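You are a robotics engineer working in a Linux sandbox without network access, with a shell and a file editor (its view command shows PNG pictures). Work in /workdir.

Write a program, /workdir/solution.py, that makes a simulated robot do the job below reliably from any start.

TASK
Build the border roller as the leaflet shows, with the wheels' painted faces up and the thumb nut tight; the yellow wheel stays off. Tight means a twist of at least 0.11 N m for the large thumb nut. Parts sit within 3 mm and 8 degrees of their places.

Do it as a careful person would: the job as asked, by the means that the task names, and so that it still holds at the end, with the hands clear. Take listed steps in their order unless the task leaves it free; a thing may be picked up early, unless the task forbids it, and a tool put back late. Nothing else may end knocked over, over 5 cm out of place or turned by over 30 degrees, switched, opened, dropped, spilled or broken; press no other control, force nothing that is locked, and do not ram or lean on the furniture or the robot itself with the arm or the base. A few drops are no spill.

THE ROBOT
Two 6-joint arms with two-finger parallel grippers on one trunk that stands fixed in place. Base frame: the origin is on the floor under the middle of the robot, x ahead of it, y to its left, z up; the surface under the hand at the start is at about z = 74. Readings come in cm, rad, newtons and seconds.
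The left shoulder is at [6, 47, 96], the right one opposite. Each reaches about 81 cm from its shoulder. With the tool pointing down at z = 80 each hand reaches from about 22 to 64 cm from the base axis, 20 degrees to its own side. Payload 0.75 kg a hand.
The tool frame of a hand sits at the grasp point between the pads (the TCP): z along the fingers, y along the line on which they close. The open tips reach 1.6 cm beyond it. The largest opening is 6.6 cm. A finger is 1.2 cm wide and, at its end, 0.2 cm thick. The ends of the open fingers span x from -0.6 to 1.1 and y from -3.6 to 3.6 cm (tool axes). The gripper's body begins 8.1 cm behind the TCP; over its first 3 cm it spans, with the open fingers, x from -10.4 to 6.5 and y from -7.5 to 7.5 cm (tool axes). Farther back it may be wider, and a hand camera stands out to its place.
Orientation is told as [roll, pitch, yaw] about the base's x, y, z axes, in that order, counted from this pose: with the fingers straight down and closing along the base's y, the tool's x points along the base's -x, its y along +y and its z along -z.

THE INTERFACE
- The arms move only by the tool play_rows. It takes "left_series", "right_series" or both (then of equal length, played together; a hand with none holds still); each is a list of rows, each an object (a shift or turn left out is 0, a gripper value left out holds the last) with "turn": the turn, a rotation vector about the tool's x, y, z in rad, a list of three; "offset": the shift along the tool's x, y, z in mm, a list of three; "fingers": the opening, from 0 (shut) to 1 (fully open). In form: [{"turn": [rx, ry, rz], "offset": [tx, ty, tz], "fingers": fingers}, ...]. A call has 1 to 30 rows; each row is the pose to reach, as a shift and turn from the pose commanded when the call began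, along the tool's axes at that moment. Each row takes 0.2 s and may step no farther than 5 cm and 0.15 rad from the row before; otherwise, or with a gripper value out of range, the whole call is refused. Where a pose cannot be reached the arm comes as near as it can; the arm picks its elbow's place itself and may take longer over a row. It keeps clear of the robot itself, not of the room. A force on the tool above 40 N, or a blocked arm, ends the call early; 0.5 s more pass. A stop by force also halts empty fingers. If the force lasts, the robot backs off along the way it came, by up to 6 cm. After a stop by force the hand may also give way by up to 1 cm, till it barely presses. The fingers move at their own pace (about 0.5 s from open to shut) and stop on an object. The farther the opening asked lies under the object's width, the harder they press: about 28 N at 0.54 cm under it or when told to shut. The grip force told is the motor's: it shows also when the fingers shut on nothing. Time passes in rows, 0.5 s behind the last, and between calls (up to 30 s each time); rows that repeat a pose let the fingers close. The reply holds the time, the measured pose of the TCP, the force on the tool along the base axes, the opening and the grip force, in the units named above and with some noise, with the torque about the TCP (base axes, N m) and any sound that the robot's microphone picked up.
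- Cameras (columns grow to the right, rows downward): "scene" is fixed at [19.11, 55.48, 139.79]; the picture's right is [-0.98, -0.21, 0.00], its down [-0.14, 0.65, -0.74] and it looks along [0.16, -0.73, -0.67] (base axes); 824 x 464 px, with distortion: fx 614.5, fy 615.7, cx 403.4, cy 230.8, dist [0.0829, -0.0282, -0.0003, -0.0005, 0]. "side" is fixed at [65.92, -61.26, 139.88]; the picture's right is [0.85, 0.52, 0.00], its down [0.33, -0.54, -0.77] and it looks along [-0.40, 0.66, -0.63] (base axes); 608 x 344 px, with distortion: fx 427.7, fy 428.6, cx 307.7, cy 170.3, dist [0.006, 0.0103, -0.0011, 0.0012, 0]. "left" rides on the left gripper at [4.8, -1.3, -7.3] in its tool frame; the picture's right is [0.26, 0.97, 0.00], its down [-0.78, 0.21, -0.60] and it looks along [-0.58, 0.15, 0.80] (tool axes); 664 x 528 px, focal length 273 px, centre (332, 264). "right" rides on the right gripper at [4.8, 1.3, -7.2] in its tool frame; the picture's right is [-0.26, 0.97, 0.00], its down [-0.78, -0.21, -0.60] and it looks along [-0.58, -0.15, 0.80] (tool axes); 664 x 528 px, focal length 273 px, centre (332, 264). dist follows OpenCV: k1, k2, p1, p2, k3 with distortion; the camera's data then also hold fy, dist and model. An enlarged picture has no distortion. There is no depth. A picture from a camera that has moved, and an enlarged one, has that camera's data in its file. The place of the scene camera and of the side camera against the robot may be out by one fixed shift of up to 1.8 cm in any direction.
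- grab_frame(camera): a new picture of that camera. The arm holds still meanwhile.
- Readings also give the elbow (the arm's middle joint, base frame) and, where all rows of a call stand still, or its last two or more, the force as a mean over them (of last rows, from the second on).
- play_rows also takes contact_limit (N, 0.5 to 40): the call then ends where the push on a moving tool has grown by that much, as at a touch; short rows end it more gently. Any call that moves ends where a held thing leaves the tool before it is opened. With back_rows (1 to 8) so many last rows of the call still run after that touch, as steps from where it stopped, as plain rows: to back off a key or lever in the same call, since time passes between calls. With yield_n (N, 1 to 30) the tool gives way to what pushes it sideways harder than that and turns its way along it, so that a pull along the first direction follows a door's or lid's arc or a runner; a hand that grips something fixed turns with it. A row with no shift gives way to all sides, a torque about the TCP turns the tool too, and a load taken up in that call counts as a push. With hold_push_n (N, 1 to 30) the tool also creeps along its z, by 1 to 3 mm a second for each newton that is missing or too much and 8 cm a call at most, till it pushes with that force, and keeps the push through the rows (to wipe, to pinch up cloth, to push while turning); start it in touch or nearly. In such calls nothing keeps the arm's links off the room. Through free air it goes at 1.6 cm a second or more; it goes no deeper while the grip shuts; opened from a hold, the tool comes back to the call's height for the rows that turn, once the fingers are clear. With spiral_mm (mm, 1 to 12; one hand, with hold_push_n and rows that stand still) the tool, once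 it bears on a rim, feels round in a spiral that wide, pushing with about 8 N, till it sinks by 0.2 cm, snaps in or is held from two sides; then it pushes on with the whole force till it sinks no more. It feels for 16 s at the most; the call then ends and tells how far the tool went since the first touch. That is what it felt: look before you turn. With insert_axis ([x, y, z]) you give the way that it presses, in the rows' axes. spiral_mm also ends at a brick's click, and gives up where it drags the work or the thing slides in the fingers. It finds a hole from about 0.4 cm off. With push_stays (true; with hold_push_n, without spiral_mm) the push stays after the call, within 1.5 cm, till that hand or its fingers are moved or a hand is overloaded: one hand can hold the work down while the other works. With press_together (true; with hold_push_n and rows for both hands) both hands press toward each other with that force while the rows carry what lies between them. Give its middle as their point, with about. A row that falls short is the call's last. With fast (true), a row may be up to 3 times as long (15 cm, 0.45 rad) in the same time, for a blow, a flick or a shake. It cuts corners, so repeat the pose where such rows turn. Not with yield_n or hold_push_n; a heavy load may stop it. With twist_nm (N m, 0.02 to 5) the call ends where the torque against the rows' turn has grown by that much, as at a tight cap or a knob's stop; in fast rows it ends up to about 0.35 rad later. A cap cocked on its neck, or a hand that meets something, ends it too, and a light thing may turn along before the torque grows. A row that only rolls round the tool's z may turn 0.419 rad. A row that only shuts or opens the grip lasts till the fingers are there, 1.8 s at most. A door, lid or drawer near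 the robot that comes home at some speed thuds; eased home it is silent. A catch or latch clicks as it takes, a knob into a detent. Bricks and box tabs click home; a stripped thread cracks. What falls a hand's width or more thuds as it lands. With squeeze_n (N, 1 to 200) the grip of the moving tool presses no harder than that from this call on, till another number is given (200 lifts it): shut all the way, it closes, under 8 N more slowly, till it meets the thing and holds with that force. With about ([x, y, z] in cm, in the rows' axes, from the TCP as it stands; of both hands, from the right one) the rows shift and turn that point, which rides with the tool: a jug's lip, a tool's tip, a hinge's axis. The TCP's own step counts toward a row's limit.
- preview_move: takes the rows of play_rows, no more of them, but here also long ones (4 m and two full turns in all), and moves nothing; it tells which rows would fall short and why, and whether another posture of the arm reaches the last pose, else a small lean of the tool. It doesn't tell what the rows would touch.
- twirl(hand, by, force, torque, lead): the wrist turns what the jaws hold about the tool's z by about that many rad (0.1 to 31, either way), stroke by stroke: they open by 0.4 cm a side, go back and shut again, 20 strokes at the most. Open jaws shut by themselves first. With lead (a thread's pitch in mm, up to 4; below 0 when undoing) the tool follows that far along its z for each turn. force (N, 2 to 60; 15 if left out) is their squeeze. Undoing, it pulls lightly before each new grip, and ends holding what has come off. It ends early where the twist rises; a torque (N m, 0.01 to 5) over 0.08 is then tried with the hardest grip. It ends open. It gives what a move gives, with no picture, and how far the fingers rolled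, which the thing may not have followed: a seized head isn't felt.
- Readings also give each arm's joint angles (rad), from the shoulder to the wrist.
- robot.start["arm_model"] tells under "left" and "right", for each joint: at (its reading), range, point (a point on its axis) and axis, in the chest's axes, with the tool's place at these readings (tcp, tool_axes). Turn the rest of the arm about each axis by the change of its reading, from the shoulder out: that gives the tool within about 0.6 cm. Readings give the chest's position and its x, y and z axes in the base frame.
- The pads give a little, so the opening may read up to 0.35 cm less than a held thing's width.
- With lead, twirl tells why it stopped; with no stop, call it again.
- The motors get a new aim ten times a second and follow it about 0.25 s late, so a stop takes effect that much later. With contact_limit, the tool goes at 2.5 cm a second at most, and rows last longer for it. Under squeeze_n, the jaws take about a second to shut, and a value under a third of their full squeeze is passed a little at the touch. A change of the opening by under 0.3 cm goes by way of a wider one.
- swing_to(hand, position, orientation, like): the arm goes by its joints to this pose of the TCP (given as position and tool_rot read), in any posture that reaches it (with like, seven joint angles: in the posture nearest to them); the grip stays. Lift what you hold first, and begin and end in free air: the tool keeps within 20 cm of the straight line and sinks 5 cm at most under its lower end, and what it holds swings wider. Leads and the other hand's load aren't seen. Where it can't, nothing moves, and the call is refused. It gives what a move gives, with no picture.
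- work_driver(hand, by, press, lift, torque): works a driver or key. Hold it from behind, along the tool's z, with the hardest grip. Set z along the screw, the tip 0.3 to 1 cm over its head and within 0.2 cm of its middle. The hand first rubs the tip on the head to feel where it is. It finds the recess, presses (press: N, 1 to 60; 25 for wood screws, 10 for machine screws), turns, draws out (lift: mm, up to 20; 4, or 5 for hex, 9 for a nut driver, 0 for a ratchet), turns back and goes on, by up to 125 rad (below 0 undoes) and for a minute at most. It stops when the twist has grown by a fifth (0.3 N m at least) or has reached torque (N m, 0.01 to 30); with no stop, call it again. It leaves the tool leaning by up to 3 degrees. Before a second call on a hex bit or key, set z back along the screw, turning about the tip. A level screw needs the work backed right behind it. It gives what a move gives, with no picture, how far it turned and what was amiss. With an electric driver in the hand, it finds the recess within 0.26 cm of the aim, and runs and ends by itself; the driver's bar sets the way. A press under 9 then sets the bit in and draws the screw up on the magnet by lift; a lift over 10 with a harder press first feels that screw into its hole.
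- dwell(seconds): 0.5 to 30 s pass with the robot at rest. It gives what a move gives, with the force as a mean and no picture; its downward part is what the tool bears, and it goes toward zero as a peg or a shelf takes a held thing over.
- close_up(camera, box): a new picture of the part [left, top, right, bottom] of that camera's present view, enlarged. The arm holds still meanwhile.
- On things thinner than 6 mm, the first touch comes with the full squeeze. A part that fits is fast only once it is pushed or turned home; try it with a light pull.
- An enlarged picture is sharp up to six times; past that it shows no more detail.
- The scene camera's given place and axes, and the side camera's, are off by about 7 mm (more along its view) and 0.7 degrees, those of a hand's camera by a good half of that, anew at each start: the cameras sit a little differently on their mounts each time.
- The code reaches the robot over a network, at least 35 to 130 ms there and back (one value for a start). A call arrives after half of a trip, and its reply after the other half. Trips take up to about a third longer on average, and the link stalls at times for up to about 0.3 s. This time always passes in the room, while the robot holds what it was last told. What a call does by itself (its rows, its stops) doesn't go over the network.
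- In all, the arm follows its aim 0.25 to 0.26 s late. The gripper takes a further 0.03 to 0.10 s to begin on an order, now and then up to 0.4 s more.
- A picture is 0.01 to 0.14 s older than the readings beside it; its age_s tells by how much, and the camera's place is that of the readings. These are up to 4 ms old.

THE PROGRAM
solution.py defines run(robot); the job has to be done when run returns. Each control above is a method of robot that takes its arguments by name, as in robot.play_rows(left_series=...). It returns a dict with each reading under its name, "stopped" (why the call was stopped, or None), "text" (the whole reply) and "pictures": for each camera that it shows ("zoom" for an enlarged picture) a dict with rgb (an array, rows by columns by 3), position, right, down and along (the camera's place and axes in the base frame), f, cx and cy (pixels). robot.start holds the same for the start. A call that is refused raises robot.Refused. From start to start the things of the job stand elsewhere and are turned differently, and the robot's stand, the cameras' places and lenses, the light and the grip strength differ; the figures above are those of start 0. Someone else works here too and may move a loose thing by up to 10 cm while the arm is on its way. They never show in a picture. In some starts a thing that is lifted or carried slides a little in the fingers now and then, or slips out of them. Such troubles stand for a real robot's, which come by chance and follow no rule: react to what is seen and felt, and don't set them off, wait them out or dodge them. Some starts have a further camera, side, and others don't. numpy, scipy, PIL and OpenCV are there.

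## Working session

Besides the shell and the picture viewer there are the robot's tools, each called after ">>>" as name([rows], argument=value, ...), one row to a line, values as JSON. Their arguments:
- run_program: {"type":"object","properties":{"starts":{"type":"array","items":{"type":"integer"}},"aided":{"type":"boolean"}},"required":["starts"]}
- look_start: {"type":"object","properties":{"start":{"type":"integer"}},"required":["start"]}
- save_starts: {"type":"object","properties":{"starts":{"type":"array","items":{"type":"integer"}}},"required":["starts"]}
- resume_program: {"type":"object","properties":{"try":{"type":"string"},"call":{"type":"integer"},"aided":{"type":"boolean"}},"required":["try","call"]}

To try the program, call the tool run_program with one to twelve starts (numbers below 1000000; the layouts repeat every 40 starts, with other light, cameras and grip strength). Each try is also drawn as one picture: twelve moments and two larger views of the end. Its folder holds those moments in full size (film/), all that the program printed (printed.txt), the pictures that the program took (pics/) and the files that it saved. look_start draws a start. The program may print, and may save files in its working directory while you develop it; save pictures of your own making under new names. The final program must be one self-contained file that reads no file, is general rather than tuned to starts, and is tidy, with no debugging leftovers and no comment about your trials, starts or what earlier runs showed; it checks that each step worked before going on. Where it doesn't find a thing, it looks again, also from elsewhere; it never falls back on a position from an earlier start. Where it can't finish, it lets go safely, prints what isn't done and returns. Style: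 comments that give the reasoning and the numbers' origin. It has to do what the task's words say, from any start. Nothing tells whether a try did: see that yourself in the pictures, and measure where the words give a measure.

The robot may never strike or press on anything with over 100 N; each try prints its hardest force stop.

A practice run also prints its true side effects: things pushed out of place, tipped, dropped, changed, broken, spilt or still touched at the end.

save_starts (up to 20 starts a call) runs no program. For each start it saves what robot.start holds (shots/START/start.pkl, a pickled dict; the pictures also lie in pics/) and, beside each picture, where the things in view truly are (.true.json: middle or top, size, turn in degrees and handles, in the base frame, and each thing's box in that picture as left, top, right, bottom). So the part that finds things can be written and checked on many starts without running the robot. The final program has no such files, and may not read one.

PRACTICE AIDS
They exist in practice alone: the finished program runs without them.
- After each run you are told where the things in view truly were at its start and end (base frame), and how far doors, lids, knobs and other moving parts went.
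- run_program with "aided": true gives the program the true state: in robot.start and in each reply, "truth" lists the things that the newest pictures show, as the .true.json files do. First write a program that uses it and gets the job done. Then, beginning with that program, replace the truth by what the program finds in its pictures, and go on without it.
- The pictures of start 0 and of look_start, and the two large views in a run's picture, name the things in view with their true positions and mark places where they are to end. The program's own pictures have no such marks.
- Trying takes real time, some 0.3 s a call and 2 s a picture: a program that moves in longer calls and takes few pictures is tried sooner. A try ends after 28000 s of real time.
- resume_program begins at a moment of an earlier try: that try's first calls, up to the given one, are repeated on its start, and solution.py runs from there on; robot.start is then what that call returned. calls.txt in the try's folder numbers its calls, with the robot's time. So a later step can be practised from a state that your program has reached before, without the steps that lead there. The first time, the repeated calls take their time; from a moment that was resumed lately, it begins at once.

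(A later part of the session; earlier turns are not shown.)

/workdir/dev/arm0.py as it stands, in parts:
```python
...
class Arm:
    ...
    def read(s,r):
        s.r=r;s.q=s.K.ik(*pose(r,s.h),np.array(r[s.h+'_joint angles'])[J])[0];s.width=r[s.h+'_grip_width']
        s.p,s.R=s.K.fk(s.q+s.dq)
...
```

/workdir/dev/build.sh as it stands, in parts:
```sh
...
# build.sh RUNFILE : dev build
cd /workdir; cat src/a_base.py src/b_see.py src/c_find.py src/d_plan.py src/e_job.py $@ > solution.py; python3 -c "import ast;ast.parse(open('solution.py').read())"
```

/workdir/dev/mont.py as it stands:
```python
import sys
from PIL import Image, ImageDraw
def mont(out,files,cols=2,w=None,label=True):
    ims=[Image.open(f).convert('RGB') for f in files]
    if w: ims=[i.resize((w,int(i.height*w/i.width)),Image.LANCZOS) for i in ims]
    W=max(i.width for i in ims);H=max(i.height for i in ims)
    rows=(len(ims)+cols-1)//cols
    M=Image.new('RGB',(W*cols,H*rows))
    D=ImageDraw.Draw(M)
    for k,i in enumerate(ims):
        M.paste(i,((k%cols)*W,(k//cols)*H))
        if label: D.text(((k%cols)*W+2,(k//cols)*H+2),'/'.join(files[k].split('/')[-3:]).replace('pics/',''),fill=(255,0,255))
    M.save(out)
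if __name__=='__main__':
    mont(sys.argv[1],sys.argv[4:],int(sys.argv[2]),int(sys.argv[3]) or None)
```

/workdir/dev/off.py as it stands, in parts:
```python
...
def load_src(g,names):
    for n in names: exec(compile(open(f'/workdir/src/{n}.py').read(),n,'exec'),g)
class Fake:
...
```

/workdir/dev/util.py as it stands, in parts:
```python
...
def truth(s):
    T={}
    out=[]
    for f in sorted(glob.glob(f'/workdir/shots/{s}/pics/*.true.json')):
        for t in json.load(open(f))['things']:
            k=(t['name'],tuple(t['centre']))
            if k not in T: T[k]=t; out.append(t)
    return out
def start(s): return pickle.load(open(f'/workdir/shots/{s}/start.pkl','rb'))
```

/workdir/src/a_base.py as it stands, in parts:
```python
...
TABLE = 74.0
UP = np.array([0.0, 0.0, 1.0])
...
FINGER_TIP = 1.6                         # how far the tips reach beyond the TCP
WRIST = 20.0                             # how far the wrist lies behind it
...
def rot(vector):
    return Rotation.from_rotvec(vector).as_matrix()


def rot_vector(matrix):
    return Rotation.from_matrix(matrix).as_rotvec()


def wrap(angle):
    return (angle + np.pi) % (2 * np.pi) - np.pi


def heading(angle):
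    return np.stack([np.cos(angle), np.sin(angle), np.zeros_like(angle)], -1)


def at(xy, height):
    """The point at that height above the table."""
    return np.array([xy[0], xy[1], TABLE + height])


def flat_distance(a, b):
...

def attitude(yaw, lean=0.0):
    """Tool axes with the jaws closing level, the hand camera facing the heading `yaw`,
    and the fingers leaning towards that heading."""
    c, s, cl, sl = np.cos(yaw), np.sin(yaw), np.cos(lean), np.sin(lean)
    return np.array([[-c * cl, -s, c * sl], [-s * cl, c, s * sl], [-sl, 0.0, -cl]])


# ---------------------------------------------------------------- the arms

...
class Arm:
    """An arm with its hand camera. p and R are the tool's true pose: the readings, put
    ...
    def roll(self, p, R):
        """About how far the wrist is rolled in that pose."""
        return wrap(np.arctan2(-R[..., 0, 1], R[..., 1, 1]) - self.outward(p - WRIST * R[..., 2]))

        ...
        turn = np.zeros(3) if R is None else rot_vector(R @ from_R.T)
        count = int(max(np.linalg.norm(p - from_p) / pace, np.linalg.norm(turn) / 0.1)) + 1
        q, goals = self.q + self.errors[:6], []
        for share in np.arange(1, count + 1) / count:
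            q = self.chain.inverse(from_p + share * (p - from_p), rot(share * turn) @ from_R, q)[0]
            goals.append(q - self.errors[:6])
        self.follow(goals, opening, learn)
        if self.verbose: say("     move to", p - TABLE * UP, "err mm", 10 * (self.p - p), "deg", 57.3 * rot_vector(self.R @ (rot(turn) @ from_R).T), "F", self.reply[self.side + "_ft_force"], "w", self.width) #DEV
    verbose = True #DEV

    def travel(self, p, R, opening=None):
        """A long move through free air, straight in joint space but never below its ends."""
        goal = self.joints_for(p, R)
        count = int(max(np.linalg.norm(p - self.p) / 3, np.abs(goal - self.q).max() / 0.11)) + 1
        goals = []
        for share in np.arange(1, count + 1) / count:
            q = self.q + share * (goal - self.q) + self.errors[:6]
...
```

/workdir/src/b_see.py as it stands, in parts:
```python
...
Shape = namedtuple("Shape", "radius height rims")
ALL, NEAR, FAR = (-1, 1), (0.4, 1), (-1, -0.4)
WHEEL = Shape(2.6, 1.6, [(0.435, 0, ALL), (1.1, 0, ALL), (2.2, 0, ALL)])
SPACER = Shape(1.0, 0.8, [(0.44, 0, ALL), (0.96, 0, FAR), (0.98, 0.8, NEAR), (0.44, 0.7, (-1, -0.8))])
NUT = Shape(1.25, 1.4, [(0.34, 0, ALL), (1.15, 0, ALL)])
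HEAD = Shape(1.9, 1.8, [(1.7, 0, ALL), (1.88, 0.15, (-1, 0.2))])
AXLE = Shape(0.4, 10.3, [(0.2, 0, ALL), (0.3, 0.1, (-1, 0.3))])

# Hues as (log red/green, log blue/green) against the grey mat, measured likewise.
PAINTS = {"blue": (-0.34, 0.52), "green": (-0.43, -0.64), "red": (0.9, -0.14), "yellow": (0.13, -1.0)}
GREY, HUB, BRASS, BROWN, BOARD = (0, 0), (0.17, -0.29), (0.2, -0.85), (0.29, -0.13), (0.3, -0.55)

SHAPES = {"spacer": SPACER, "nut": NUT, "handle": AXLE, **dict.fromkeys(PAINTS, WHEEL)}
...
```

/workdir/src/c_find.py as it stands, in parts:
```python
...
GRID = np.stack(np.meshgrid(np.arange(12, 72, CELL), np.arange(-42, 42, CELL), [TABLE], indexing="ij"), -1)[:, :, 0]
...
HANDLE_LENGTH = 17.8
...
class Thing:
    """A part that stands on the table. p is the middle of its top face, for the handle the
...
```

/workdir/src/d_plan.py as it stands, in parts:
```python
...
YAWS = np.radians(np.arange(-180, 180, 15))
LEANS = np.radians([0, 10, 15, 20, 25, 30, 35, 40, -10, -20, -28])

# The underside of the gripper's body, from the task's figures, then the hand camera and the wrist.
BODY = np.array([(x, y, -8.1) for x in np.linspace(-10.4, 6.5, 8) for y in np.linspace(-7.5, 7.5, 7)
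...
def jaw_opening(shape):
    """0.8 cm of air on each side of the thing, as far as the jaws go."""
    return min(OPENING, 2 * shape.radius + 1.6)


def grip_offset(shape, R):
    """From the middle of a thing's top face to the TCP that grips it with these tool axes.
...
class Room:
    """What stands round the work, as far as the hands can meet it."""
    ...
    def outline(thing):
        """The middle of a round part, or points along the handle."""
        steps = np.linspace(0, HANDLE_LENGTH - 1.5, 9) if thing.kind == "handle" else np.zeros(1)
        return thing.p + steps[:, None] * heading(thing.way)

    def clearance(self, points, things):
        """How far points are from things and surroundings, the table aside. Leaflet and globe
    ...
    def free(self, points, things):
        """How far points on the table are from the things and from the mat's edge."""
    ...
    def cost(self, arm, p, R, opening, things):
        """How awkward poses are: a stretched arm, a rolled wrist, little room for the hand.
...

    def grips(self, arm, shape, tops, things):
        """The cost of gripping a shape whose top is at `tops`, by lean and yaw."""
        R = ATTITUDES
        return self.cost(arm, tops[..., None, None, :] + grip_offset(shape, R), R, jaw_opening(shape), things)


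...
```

View /workdir/dev/m.png

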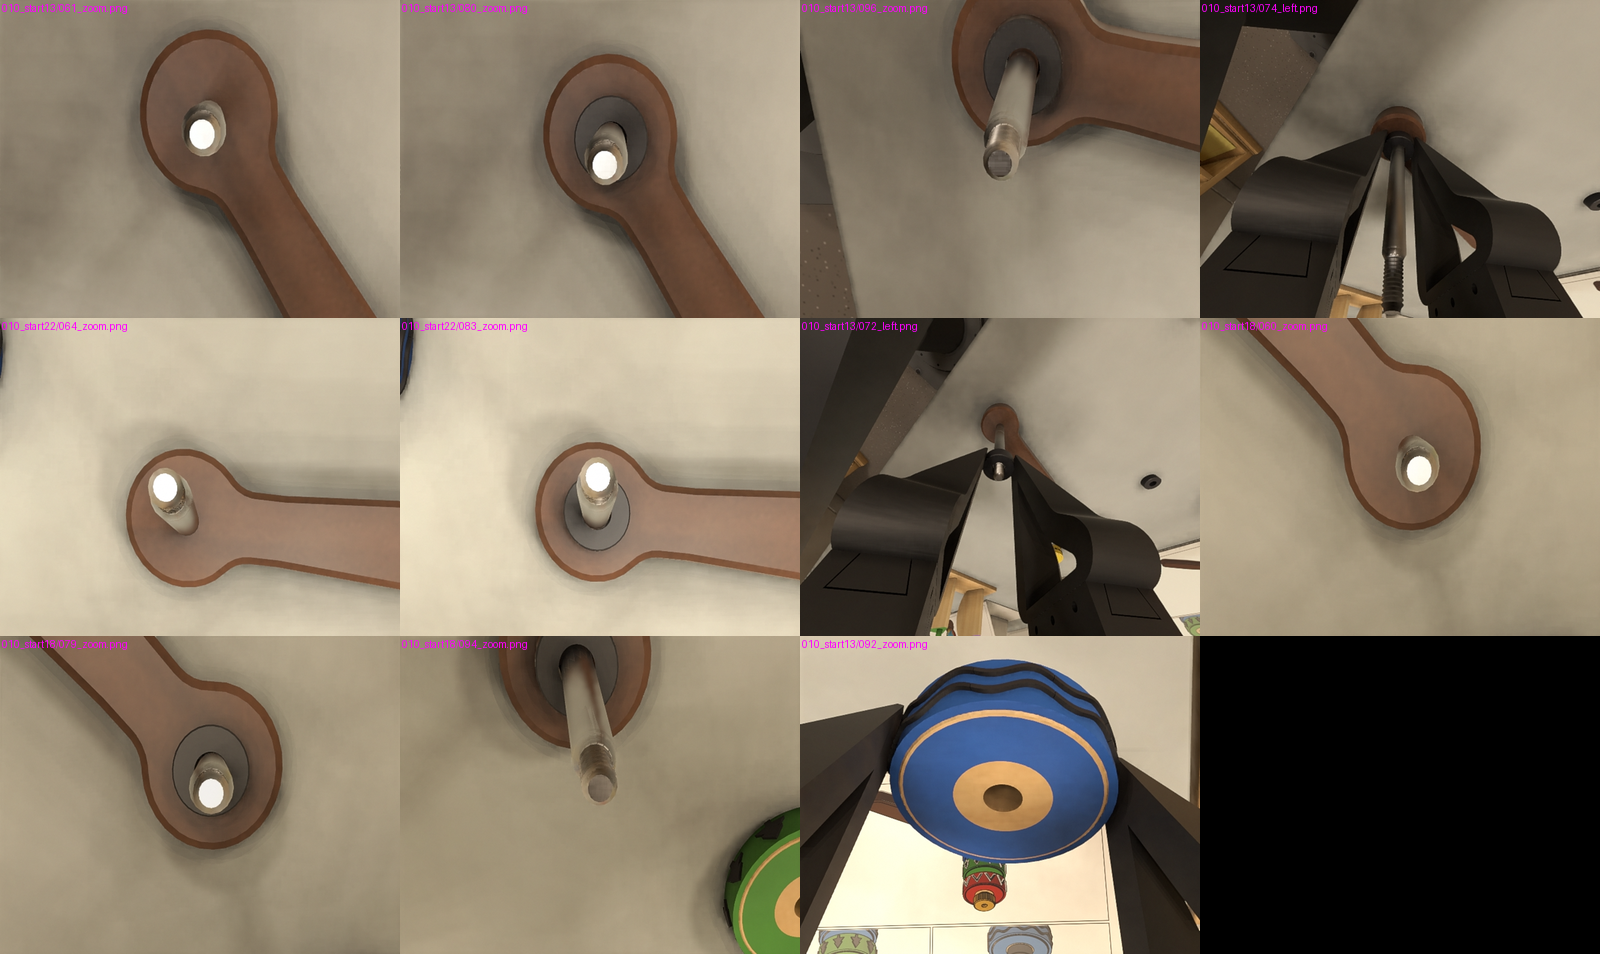

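```bash
cd /workdir; cat dev/util.py; cat runs/010_start13/pics/080_zoom.json | head -c 900; echo; python3 - <<'E'
import sys;sys.path.insert(0,'dev')
from util import *
for t in truth(13): print(t)
E
cat dev/t12.py
```

```text
import pickle,json,glob,numpy as np
def truth(s):
    T={}
    out=[]
    for f in sorted(glob.glob(f'/workdir/shots/{s}/pics/*.true.json')):
        for t in json.load(open(f))['things']:
            k=(t['name'],tuple(t['centre']))
            if k not in T: T[k]=t; out.append(t)
    return out
def start(s): return pickle.load(open(f'/workdir/shots/{s}/start.pkl','rb'))
{"position": [26.06, 4.52, 95.64], "right": [0.6818, 0.7295, -0.0539], "down": [0.6192, -0.5364, 0.5734], "along": [0.3894, -0.4244, -0.8175], "f": 993.1, "cx": 353.8, "cy": 873.9, "age_s": 0.016}
{'name': 'roller handle', 'centre': [34.0, 2.8, 79.1], 'size': [19.7, 3.8, 10.3], 'yaw': -10.0, 'tilt': 0, 'foot_top_z': [74.0, 84.3], 'box': [63, 0, 109, 83]}
{'name': 'black spacer', 'centre': [45.6, 12.8, 74.4], 'size': [2.0, 2.0, 0.8], 'yaw': 86.0, 'tilt': 0, 'foot_top_z': [74.0, 74.8], 'box': [195, 115, 214, 134]}
{'name': 'blue wave wheel', 'centre': [55.6, 20.0, 74.8], 'size': [5.2, 5.2, 1.6], 'yaw': 88.0, 'tilt': 0, 'foot_top_z': [74.0, 75.6], 'box': [241, 191, 275, 226]}
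{'name': 'black spacer', 'centre': [33.7, 15.3, 74.4], 'size': [2.0, 2.0, 0.8], 'yaw': -63.0, 'tilt': 0, 'foot_top_z': [74.0, 74.8], 'box': [215, 0, 238, 17]}
{'name': 'green tree wheel', 'centre': [28.5, -9.5, 74.8], 'size': [5.2, 5.2, 1.6], 'yaw': -134.0, 'tilt': 0, 'foot_top_z': [74.0, 75.6]}
{'name': 'black spacer', 'centre': [34.8, -20.9, 74.4], 'size': [2.0, 2.0, 0.8], 'yaw': 2.0, 'tilt': 0, 'foot_top_z': [74.0, 74.8]}
{'name': 'red hill wheel', 'centre': [48.8, 2.5, 74.8], 'size': [5.2, 5.2, 1.6], 'yaw': 107.0, 'tilt': 0, 'foot_top_z': [74.0, 75.6], 'box': [89, 107, 142, 155]}
{'name': 'large thumb nut', 'centre': [29.3, 21.2, 74.7], 'size': [2.5, 2.5, 1.4], 'yaw': -20.0, 'tilt': 0, 'foot_top_z': [74.0, 75.4]}
{'name': 'red globe segment', 'centre': [35.6, -30.3, 79.9], 'size': [6.0, 5.3, 10.0], 'yaw': -90.0, 'tilt': 0, 'foot_top_z': [74.9, 84.9]}
{'name': 'blue globe segment', 'centre': [27.4, -30.3, 79.9], 'size': [6.0, 5.3, 10.0], 'yaw': -90.0, 'tilt': 0, 'foot_top_z': [74.9, 84.9]}
{'name': 'green globe segment', 'centre': [43.8, -30.3, 79.9], 'size': [6.0, 5.3, 10.0], 'yaw': -90.0, 'tilt': 0, 'foot_top_z': [74.9, 84.9]}
{'name': 'drying board', 'centre': [39.7, -30.0, 74.9], 'size': [7.5, 32.0, 1.8], 'yaw': -90.0, 'tilt': 0, 'foot_top_z': [74.0, 75.8]}
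{'name': 'yellow road wheel', 'centre': [50.7, -7.0, 74.8], 'size': [5.2, 5.2, 1.6], 'yaw': -129.0, 'tilt': 0, 'foot_top_z': [74.0, 75.6], 'box': [0, 105, 62, 153]}
{'name': 'purple globe segment', 'centre': [52.0, -30.3, 79.9], 'size': [6.0, 5.3, 10.0], 'yaw': -90.0, 'tilt': 0, 'foot_top_z': [74.9, 84.9]}
{'name': 'globe pillar', 'centre': [43.2, -40.5, 84.0], 'size': [4.2, 4.2, 20.0], 'yaw': 180.0, 'tilt': 0, 'foot_top_z': [74.0, 94.0]}
{'name': 'model hut', 'centre': [43.8, 47.8, 75.3], 'size': [2.6, 2.5, 2.7], 'yaw': 180.0, 'tilt': 0, 'foot_top_z': [74.0, 76.7], 'box': [451, 163, 472, 183]}
from off import *
load_src(globals(),['a_base','b_see','c_find','d_plan'])
ims=[];W={}
for s in STARTS:
    arms,views=survey(globals(),s);A=list(arms.values())
    S=calibrate(A,find_wheels(views))
    for v in views: v.update()
    S=calibrate(A,S+find_small_parts(views,plan_view(views)))
    for v in views: v.update()
    plan=plan_view(views);things=list(dict.fromkeys(x.thing for x in S))+[find_handle(plan)]
    room=Room(plan,things);im=plan*150;im[...,1]+=60*(room.free(GRID,things)>2);im[...,0]+=80*(np.abs(room.clearance(GRID,[]))<.15);ims.append(im[::-1,::-1])
    W[s]=(plan,[(t.kind,t.p,t.way) for t in things],[a.errors for a in A])
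    o=[]
    for t in things:
        if t.kind=='yellow': continue
        C=np.array([room.grips(a,t.shape,t.p,[u for u in things if u is not t]) for a in A])+(np.degrees(LEANS)[:,None]/10)**2
        k=np.unravel_index(C.argmin(),C.shape);o.append(f'{t.kind}:{"LR"[k[0]]}{np.degrees(LEANS[k[1]]):.0f}/{np.degrees(YAWS[k[2]]):.0f}({C.min():.0f})')
    print(s,round(room.board,1),round(room.leaflet,1),*o)
save(ims,4);pickle.dump(W,open('worlds.pkl','wb'))
```

```bash
cd /workdir; rm src/z_survey.txt; python3 - <<'E'
import re
a=open('src/a_base.py').read()
old=a[a.index('def attitude'):a.index('# ---------------------------------------------------------------- the arms')]
new='''def line_distance(p, a, b):
    """From p to the line between a and b, seen from above."""
    offset, line = (p - a)[..., :2], (b - a)[..., :2]
    share = np.clip((offset * line).sum(-1) / (line ** 2).sum(-1), 0, 1)
    return np.linalg.norm(offset - share[..., None] * line, axis=-1)


def attitude(yaw, lean=0.0):
    """Tool axes with the jaws closing level, the hand camera facing the heading `yaw`,
    and the fingers leaning towards that heading."""
    yaw, lean = np.broadcast_arrays(yaw, lean)
    along = np.sin(lean)[..., None] * heading(yaw) - np.cos(lean)[..., None] * UP
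    across = heading(yaw + np.pi / 2)
    return np.stack([np.cross(across, along), across, along], -1)


'''
a=a.replace(old,new)
a=a.replace('''def at(xy, height):
    """The point at that height above the table."""
    return np.array([xy[0], xy[1], TABLE + height])
''','''def at(xy, height):
    """The point, or points, at that height above the table."""
    xy = np.asarray(xy, float)[..., :2]
    return np.concatenate([xy, np.full_like(xy[..., :1], TABLE + height)], -1)
''')
a=a.replace('verbose = True #DEV','verbose = False #DEV')
open('src/a_base.py','w').write(a)

b=open('src/b_see.py').read()
b=b.replace('''AXLE = Shape(0.4, 10.3, [(0.2, 0, ALL), (0.3, 0.1, (-1, 0.3))])
''','''AXLE = Shape(0.4, 10.3, [(0.2, 0, ALL), (0.3, 0.1, (-1, 0.3))])
GRIP = Shape(1.4, 1.8, [])                                     # the handle's far end
STACKED_WHEEL = WHEEL._replace(rims=WHEEL.rims[1:])            # the axle hides the hole
STACKED_SPACER = SPACER._replace(rims=[(0.98, 0, ALL)])
''')
open('src/b_see.py','w').write(b)

d=open('src/d_plan.py').read()
d=d[:d.index('    def grips(self')]
d=d.replace('''LEANS = np.radians([0, 10, 15, 20, 25, 30, 35, 40, -10, -20, -28])
''','''LEANS = np.radians([0, 10, 15, 20, 25, 30, 35, 40, -10, -20, -28])
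ATTITUDES = attitude(YAWS, LEANS[:, None])
''')
d+='''    def grips(self, arm, shape, tops, things, R=ATTITUDES):
        """The cost of gripping a shape whose top is at `tops`, by lean and yaw."""
        return self.cost(arm, tops[..., None, None, :] + grip_offset(shape, R), R, jaw_opening(shape), things)


# ---------------------------------------------------------------- choosing what to do

ORDER = ["spacer", "blue", "spacer", "green", "spacer", "red", "nut"]    # from the leaflet

HOLD_AT = 14.5          # how far from the axle the second hand holds the handle
HOLD_LEANS = np.radians([20, 28, 36, -20, -28])
ARMS_APART = 19.0       # the gripper's body spans 10.4 to one side and 7.5 to the others

# In the units of Room.cost: leaning the tool, and each extra carry.
LEAN_COST = (np.degrees(LEANS[:, None]) / 10) ** 2
CARRY_COST = 12.0

# A thing, the arm and the tool axes to pick it up and to put it on. Without a spot it goes on the axle.
Carry = namedtuple("Carry", "cost thing arm pick_R put_R spot", defaults=[None])


def stack_height(count):
    return HEAD.height + sum(SHAPES[kind].height for kind in ORDER[:count])


def cheapest(costs):
    return np.unravel_index(np.argmin(costs), costs.shape)


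def view_offset(arm):
    """Where the axle's tip lies in the tool's frame when the camera looks straight down on
    it: well clear of a wheel in the fingers, and 2.5 cm beyond their tips."""
    return np.array([4.3, -1.2 * arm.sign, FINGER_TIP + 2.5])


def hold_poses(tips, ways):
    """The poses in which a hand can hold the handle's far end, leaning away from the axle."""
    ways = np.asarray(ways)[..., None]
    R = attitude(ways + np.pi * (HOLD_LEANS > 0), HOLD_LEANS)
    return at(tips, GRIP.height)[..., None, :] + HOLD_AT * heading(ways) + grip_offset(GRIP, R), R


class Planner:
    """Knows where the things are, and weighs the ways of building."""

    def __init__(self, arms):
        self.arms = arms
        self.parts, self.handle, self.room = [], None, None    # parts: those lying on the table
        self.built = 0                                         # how much of ORDER is on the axle

    def others(self, *without):
        return [thing for thing in self.parts + [self.handle] if thing not in without]

    def other_arm(self, arm):
        return self.arms[arm is self.arms[0]]

    def spots(self, radius, things):
        """Points 2 cm apart where a thing of that radius has room on the mat."""
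        points = GRID[::10, ::10].reshape(-1, 3)
        return points[self.room.free(points, things) > radius]

    def look_costs(self, arm, tips):
        """Of looking straight down on the axle, by yaw."""
        R = ATTITUDES[0]
        return self.room.cost(arm, tips[..., None, :] - R @ view_offset(arm), R, 0, [])

    def hold_costs(self, arm, tips, ways, nuts=None):
        """Of holding the handle, by lean, while the other arm works at the axle and fetches the nut."""
        p, R = hold_poses(tips, ways)
        costs = self.room.cost(arm, p, R, jaw_opening(GRIP), [part for part in self.parts if part.kind == "yellow"])
        wrist = p - WRIST * R[..., 2]
        gaps = []
        for point in [tips] if nuts is None else [tips, nuts]:
            point = point[..., None, :]
            gaps += [line_distance(point, wrist, arm.shoulder), line_distance(wrist, point, self.other_arm(arm).shoulder)]
        if nuts is not None:
            gaps.append(line_distance(nuts[..., None, :], p, wrist))
        for gap in gaps:
            costs = costs + 0.2 * np.maximum(ARMS_APART + 4 - gap, 0) ** 2 + 1000 * (gap < ARMS_APART)
        return costs

    def route_costs(self, arm, part, tops):
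        """Of picking the part at `tops`, and of putting it on the axle, each by lean and yaw.
        The part has to stay level, so the lean is the same for both."""
        handle = self.handle
        leans = 1 if part.kind == "nut" else len(LEANS)     # the nut is turned about the tool's axis
        picks = self.room.grips(arm, part.shape, tops, self.others(part), ATTITUDES[:leans]) + LEAN_COST[:leans]
        seat = at(handle.p, stack_height(self.built + 1))
        puts = self.room.grips(arm, part.shape, seat, self.others(part, handle), ATTITUDES[:leans])
        if part.kind == "nut":
            picks += self.hold_costs(self.other_arm(arm), handle.p, handle.way, tops).min(-1)[..., None, None]
        return picks, np.maximum(puts, self.look_costs(arm, handle.p)) + LEAN_COST[:leans]

    def direct(self, arm, part):
        picks, puts = self.route_costs(arm, part, part.p)
        costs = picks.min(1) + puts.min(1)
        lean = costs.argmin()
        return Carry(costs[lean], part, arm, ATTITUDES[lean, picks[lean].argmin()], ATTITUDES[lean, puts[lean].argmin()])

    def relays(self, part):
        """For each arm, the best way to set the part down where it can be taken to the axle."""
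        things = self.others(part)
        spots = self.spots(part.shape.radius + 1.5, things)
        spots = at(spots[np.argsort(np.linalg.norm(spots - self.handle.p, axis=1))[:120]], part.shape.height)
        routes = [self.route_costs(arm, part, spots) for arm in self.arms]
        onward = np.min([(picks.min(-1) + puts.min(-1)).min(-1) for picks, puts in routes], axis=0)
        onward += CARRY_COST + 0.05 * np.linalg.norm(spots - part.p, axis=1)
        for arm in self.arms:
            picks = self.room.grips(arm, part.shape, part.p, things) + LEAN_COST
            puts = self.room.grips(arm, part.shape, spots, things)
            costs = onward[:, None, None] + puts + picks.min(1)[:, None]
            spot, lean, yaw = cheapest(costs)
            yield Carry(costs.min(), part, arm, ATTITUDES[lean, picks[lean].argmin()], ATTITUDES[lean, yaw], spots[spot])

    def next_carry(self):
        parts = [part for part in self.parts if part.kind == ORDER[self.built]]
        options = [self.direct(arm, part) for part in parts for arm in self.arms]
        if min(option.cost for option in options) > CARRY_COST:
            options += [option for part in parts for option in self.relays(part)]
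        return min(options, key=lambda option: option.cost)

    def handle_carry(self):
        """The handle is best built on where both arms reach the axle from above and one
        can hold its far end. Returns how to get it there, or None if it may stay."""
        handle, room, parts = self.handle, self.room, self.parts
        spots = self.spots(HEAD.radius + 1, parts)
        near = [np.linalg.norm(spots - at(arm.shoulder, 0), axis=1) for arm in self.arms]
        tips = np.vstack([handle.p, at(spots[np.argsort(np.max(near, axis=0))[:160]], AXLE.height)])
        steps = np.arange(-8, 9)                     # turns of up to 120 degrees, in steps of YAWS
        turns = steps * (YAWS[1] - YAWS[0])
        ways = handle.way + turns

        reach = [np.maximum(self.look_costs(arm, tips).min(-1), room.grips(arm, NUT, tips, [], ATTITUDES[:1]).min((1, 2)))
                 for arm in self.arms]
        holds = [self.hold_costs(arm, tips[:, None], ways).min(-1) for arm in self.arms]
        costs = np.minimum(reach[0][:, None] + holds[1], reach[1][:, None] + holds[0])
        rings_left = len(ORDER) - 1 - self.built
        costs += rings_left / 2 * np.minimum(reach, CARRY_COST).sum(0)[:, None]
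        stay = costs[0, steps == 0][0]

        def outlines(share):
            """The handle's middle line at that share of its way, by station and turn."""
            along = np.linspace(0, HANDLE_LENGTH - 1.5, 9)[:, None] * heading(handle.way + share * turns)[:, None]
            return at(handle.p + share * (tips - handle.p), HEAD.height)[:, None, None] + along

        gap = room.free(outlines(1), parts).min(-1) - HEAD.radius
        costs += 3 * np.maximum(2 - gap, 0) ** 2 + 1000 * (gap < 0.5)
        for part in parts:                           # the axle is in the way of a hand that picks next to it
            costs += 0.3 * np.maximum(9 - np.linalg.norm((tips - part.p)[:, None, :2], axis=-1), 0) ** 2
        for share in (0.25, 0.5, 0.75):
            costs += 1000 * (room.clearance(outlines(share), []).min(-1) < HEAD.radius)
        costs += CARRY_COST + 0.05 * np.linalg.norm(tips - handle.p, axis=1)[:, None] + turns ** 2

        options = []
        for arm in self.arms:
            picks = room.grips(arm, AXLE, handle.p, []) + LEAN_COST
            puts = room.grips(arm, AXLE, tips, [])
            total = costs[..., None, None] + picks + np.stack([np.roll(puts, -step, -1) for step in steps], 1)
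            tip, turn, lean, yaw = cheapest(total)
            R = ATTITUDES[lean, yaw]
            options.append(Carry(total.min(), handle, arm, R, rot(turns[turn] * UP) @ R, tips[tip]))
        best = min(options, key=lambda option: option.cost)
        self.stay = stay #DEV
        return best if best.cost < stay else None
'''
open('src/d_plan.py','w').write(d)
E
cat > dev/t14.py <<'E'
from off import *
import time
load_src(globals(),['a_base','b_see','c_find','d_plan'])
def desc(R): return f"{np.degrees(np.arctan2(-R[0, 1], R[1, 1])):.0f}/{np.degrees(np.arcsin(-R[2, 0])):.0f}"
def world(s):
    st=start(s);P=Planner([Arm(Fake(st),h) for h in('left','right')]);T=parts(s)
    for k,ts in T.items():
        for t in ts:
            if k=='handle':
                w=np.radians(t['yaw']);P.handle=Thing(k,np.array(t['centre'])-7.95*heading(w),w)
            else: P.parts.append(Thing(k,t['centre']))
    r=Room.__new__(Room);pl=np.vstack([Room.outline(t) for t in P.others()])
    r.leaflet=pl[:,0].max()+4;b=[t for t in truth(s) if t['name']=='drying board']
    r.board=min(pl[:,1].min()-3,b[0]['centre'][1]+4.75 if b else -99);r.left=pl[:,1].max()+5;r.near=max(17.5,pl[:,0].min()-4)
    P.room=r;return P
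def sim(P,s):
    o=[f'{s} n={len(P.parts)} h={P.handle.p[:2].round()} {np.degrees(P.handle.way):.0f}'];t0=time.time()
    for k in range(3):
        c=P.handle_carry()
        if c is None: o.append(f'stay({P.stay:.0f})');break
        P.handle.way+=rot_vector(c.put_R@c.pick_R.T)[2];P.handle.p=c.spot
        o.append(f'MOVE({P.stay:.0f}>{c.cost:.0f}) {c.arm.side[0]}{desc(c.pick_R)} to {c.spot[:2].round()} {np.degrees(wrap(P.handle.way)):.0f}')
    n=0
    while P.built<7 and n<14:
        n+=1
        if not any(p.kind==ORDER[P.built] for p in P.parts): o.append('missing');P.built+=1;continue
        c=P.next_carry();o.append(f'{c.thing.kind[:2]}{">" if c.spot is not None else ":"}{c.arm.side[0]}{desc(c.pick_R).split("/")[1]}({c.cost:.0f})')
        if c.spot is None: P.parts.remove(c.thing);P.built+=1;P.handle.girth=max(P.handle.girth,c.thing.shape.radius)
        else: c.thing.p=c.spot
    print(*o,f'{time.time()-t0:.0f}s',flush=True)
if __name__=='__main__':
    for s in map(int,sys.argv[1:]): sim(world(s),s)
E
cd dev; (python3 t14.py $(seq 0 19) > a.txt &  python3 t14.py $(seq 20 39) > b.txt; wait); cat a.txt b.txt
```

```text
0 n=8 h=[37. -3.] -156 MOVE(2110>17) r15/0 to [28.  0.] -66 stay(2) sp:r10(2) bl:l10(2) sp:r-10(2) gr:r0(0) sp:r-20(9) re:l0(0) nu>l-28(33) nu:l0(1) 5s
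1 n=8 h=[37. -1.] -168 MOVE(1119>17) r15/10 to [24.  2.] -78 stay(1) sp:l0(0) bl:l-0(4) sp:l0(0) gr:r0(3) sp:l15(5) re:l0(0) nu>r20(20) nu:l0(1) 5s
2 n=8 h=[34. -5.] 133 MOVE(1090>15) r90/0 to [24.  0.] 73 stay(1) sp:l0(0) bl:l10(2) sp:r0(0) gr:r-10(2) sp:l-0(0) re:l0(0) nu>l15(18) nu:r0(2) 4s
3 n=8 h=[51. 20.] -175 MOVE(1741>23) l-0/-0 to [32.  0.] 80 stay(4) sp:l10(3) bl:l0(1) sp:r-10(4) gr:r10(10) sp:r-20(9) re:l-0(1) nu>r35(27) nu:r0(1) 5s
4 n=8 h=[ 48. -10.] -167 MOVE(1325>25) r15/10 to [32.  0.] -92 stay(3) sp:r0(1) bl:l0(1) sp:l0(1) gr:r-0(1) sp:l15(11) re:r15(11) nu>r35(30) nu:l0(1) 4s
5 n=8 h=[44. 20.] 78 MOVE(1563>22) l-45/0 to [22.  4.] 78 stay(6) sp:l0(1) bl:l0(1) sp:r0(0) gr:r-10(3) sp:r-20(20) re:l0(2) nu>l20(23) nu:r0(5) 11s
6 n=8 h=[30.  2.] 79 stay(4) sp:r0(1) bl:r15(9) sp:r0(2) gr:r0(1) sp:r15(11) re:l0(0) nu:r0(1) 1s
7 n=8 h=[ 45. -17.] 151 MOVE(37>29) r90/0 to [30.  2.] 61 stay(4) sp:l0(0) bl:r10(8) sp:r0(1) gr:r0(1) sp:r25(14) re:l15(5) nu:r0(2) 7s
8 n=8 h=[26. -5.] -97 MOVE(1074>14) r45/0 to [24.  2.] -67 stay(1) sp:l0(0) bl:l10(2) sp:r-10(3) gr:r0(0) sp:r-10(3) re:l0(0) nu>l10(14) nu:l0(0) 4s
9 n=8 h=[57. 12.] 178 MOVE(1628>31) l-15/20 to [34.  0.] 58 stay(5) sp:l0(1) bl:l0(1) sp:l0(1) gr:r-28(31) sp:l20(10) re:l10(3) nu>l40(42) nu:r0(8) 12s
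10 n=8 h=[ 47. -10.] -160 MOVE(1303>20) r15/10 to [30. -2.] -85 stay(3) sp:r0(0) bl:l15(8) sp:l15(7) gr:r-0(0) sp:r20(9) re:l0(1) nu>r30(26) nu:l0(1) 5s
11 n=8 h=[53.  8.] -179 MOVE(1409>48) l-15/20 to [36.  0.] 61 stay(23) sp:l-10(3) bl:l-10(3) sp:l-10(4) gr:r20(18) sp:l0(4) re:l-10(3) nu>l40(49) nu:r0(10) 11s
12 n=8 h=[40.  7.] -143 MOVE(1059>19) l-105/0 to [28.  2.] -38 stay(2) sp:l0(0) bl:l10(3) sp:l0(0) gr:r0(1) sp:r-10(5) re:l0(0) nu:l0(1) 2s
13 n=8 h=[26.  4.] -10 MOVE(1101>14) l-45/0 to [26.  2.] -40 stay(2) sp:l0(0) bl:l10(2) sp:l0(0) gr:r0(2) sp:r-10(4) re:l20(8) nu:l0(1) 2s
14 n=8 h=[54. -2.] -168 MOVE(1278>33) r30/30 to [34.  0.] -63 stay(5) sp:r0(2) bl:l20(13) sp:l-10(5) gr:r0(1) sp:l15(6) re:l0(1) nu:l0(5) 10s
15 n=8 h=[36.  7.] -75 MOVE(37>21) l-75/0 to [34.  0.] -45 stay(5) sp:l0(1) bl:l15(7) sp:l0(2) gr:r15(6) sp:l15(6) re:l25(14) nu>r40(34) nu:l0(2) 11s
16 n=8 h=[49. -2.] -152 MOVE(1190>26) r45/20 to [30.  0.] -62 stay(3) sp:r0(0) bl:l20(10) sp:r0(0) gr:r0(0) sp:l15(8) re:l0(0) nu>r35(29) nu:l0(1) 5s
17 n=8 h=[39.  8.] -159 MOVE(1077>19) l-0/-0 to [26. -2.] 81 stay(1) sp:l0(1) bl:l0(1) sp:l0(1) gr:r0(8) sp:l10(6) re:l0(2) nu>r-28(30) nu:r0(0) 5s
18 n=8 h=[36. -3.] -165 MOVE(2168>16) r15/0 to [24.  0.] -75 stay(1) sp:r0(0) bl:r15(5) sp:r-10(6) gr:l0(0) sp:r15(7) re:l0(1) nu:l0(0) 2s
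19 n=8 h=[40. -0.] -160 MOVE(2131>17) r30/10 to [26.  2.] -85 stay(1) sp:r0(1) bl:l20(10) sp:l10(2) gr:r0(0) sp:l-10(6) re:l-10(2) nu:l0(0) 2s
20 n=8 h=[39.  0.] 151 MOVE(1124>16) l-45/10 to [28.  0.] 91 stay(1) sp:l0(0) bl:l15(5) sp:l0(0) gr:r-20(18) sp:r0(0) re:l0(0) nu>l20(21) nu:r0(1) 12s
21 n=8 h=[46.  4.] -170 MOVE(1097>31) l-15/15 to [34.  0.] 70 stay(5) sp:r0(1) bl:l0(1) sp:r-10(5) gr:l25(17) sp:r-10(14) re:l0(1) nu>l30(32) nu:r-0(3) 18s
22 n=8 h=[39. -1.] -155 MOVE(2109>18) r15/10 to [28.  0.] -65 stay(2) sp:l0(0) bl:r20(9) sp:l0(0) gr:r0(0) sp:l10(6) re:l15(7) nu:l0(1) 2s
23 n=8 h=[37.  3.] -107 MOVE(38>20) l-60/0 to [34.  0.] -92 stay(5) sp:l0(1) bl:l0(1) sp:l0(2) gr:l10(5) sp:l15(11) re:l-10(3) nu>r25(28) nu:l-0(3) 4s
24 n=8 h=[37.  6.] -161 MOVE(1120>19) l-90/0 to [26.  4.] -86 stay(4) sp:l0(0) bl:l0(0) sp:l0(0) gr:r0(1) sp:l15(5) re:l0(0) nu>l20(19) nu:l0(2) 4s
25 n=8 h=[49.  1.] -165 MOVE(1153>27) l-60/25 to [34.  0.] -90 stay(5) sp:l0(2) bl:l35(28) sp:l10(3) gr:l20(13) sp:r-10(3) re:l0(1) nu>l10(16) nu:l0(2) 17s
26 n=8 h=[45.  5.] -162 MOVE(78>20) l-15/10 to [30.  0.] 93 stay(2) sp:l0(0) bl:l15(7) sp:l0(0) gr:r0(0) sp:r15(6) re:l0(0) nu:r0(3) 1s
27 n=8 h=[34.  4.] 89 MOVE(1055>14) l-45/0 to [24.  0.] 59 stay(1) sp:r-0(1) bl:r0(0) sp:l10(2) gr:r0(0) sp:l15(7) re:l-10(3) nu>r-10(1033) nu:r0(1) 4s
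28 n=8 h=[36.  6.] -148 MOVE(1117>18) l-120/0 to [22.  2.] -43 stay(1) sp:l0(1) bl:l0(1) sp:l0(0) gr:r0(5) sp:l10(2) re:l0(0) nu:l0(1) 1s
29 n=8 h=[43.  4.] -141 MOVE(66>17) l-90/10 to [28.  2.] -81 stay(2) sp:l0(0) bl:l0(0) sp:r-10(4) gr:l0(0) sp:l30(22) re:r0(2) nu>l20(17) nu:l0(0) 10s
30 n=8 h=[49.  4.] 167 MOVE(1223>26) l-30/15 to [26. -4.] 47 stay(3) sp:r10(3) bl:l0(2) sp:r10(9) gr:r0(0) sp:r-28(21) re:l-10(3) nu>l35(36) nu:r0(3) 11s
31 n=8 h=[35. -2.] -101 MOVE(1053>16) r60/0 to [30.  0.] -86 stay(3) sp:r0(1) bl:l-10(3) sp:l10(11) gr:l0(0) sp:l0(1012) re:l0(0) nu>l20(18) nu:l0(1) 11s
32 n=8 h=[38. 12.] -119 MOVE(36>17) l-105/0 to [26.  0.] -29 stay(1) sp:l0(0) bl:l10(5) sp:l10(3) gr:r-10(6) sp:r-10(12) re:l0(0) nu>l15(21) nu:l0(1) 5s
33 n=8 h=[43.  9.] -91 stay(38) sp>r10(14) sp:l0(0) bl:l10(2) sp>r10(18) sp:l0(2) gr>r-20(27) gr:l15(7) sp>r35(31) sp:l0(2) re:l-10(3) nu>l10(15) nu:l0(1) 55s
34 n=8 h=[44.  0.] -172 MOVE(1116>21) r45/15 to [28.  2.] -82 stay(2) sp:r0(1) bl:l10(3) sp:l10(2) gr:r0(1) sp:l-10(7) re:l0(0) nu:l0(0) 2s
35 n=8 h=[57. -4.] 80 MOVE(2302>59) r75/35 to [32. -2.] -40 stay(10) sp:r0(0) bl:l15(9) sp:r0(0) gr:r0(1) sp:r0(0) re:l20(14) nu>r25(29) nu:l0(3) 12s
36 n=8 h=[36.  5.] -126 MOVE(1067>15) l-90/0 to [26.  2.] -81 stay(1) sp:r0(1) bl:l15(5) sp:r10(8) gr:r0(1) sp:l10(10) re:l0(2) nu>r-28(35) nu:l0(0) 5s
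37 n=8 h=[53. 15.] -145 MOVE(70>51) l-45/10 to [46. 16.] -115 stay(36) sp:l0(0) bl:l-10(3) sp:l0(0) gr:l20(9) sp:l20(11) re:l10(2) nu>l15(16) nu:l0(0) 5s
38 n=8 h=[41. 18.] -90 stay(36) sp:l10(2) bl:l15(6) sp>r0(13) sp:l0(0) gr>r-10(15) gr:l0(0) sp>r0(13) sp:l0(0) re:l-10(5) nu>l0(14) nu:l0(1) 34s
39 n=8 h=[42.  4.] -167 MOVE(1075>18) l-90/10 to [28.  2.] -92 stay(2) sp:l0(0) bl:l0(0) sp:l0(0) gr:r0(1) sp:r25(16) re:l15(7) nu:l0(4) 9s
```

```bash
cd /workdir/dev; cat > t15.py <<'E'
from t14 import *
for s in range(40):
    P=world(s);o=[]
    for t in P.parts:
        if t.kind=='yellow':continue
        C=np.array([P.room.grips(a,t.shape,t.p,P.others(t,P.handle)) for a in P.arms])+LEAN_COST
        k=cheapest(C)
        if C.min()>12: o.append(f'{t.kind} {t.p[:2]} {"LR"[k[0]]}{desc(ATTITUDES[k[1:]])} ({C.min():.0f})')
    if o: print(s,round(P.room.board,1),*o)
E
python3 t15.py; python3 mont.py m.png 2 824 ../shots/27/pics/000_scene.png ../shots/31/pics/000_scene.png ../shots/27/pics/000_side.png ../shots/31/pics/000_side.png || python3 mont.py m.png 2 824 ../shots/27/pics/000_scene.png ../shots/31/pics/000_scene.png
```

```text
9 -15.2 green [ 53.6 -11.2] R150/-28 (23)
25 -25.2 blue [58.1  3.4] L-45/35 (14)
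29 -25.2 spacer [56.4  2.9] L-45/35 (12)
30 -26.1 spacer [ 23.7 -23.1] R60/-28 (13)
33 -25.2 spacer [62.6 -8.3] R30/35 (16)
36 -25.2 nut [ 20.5 -21.5] R45/-28 (19)
```

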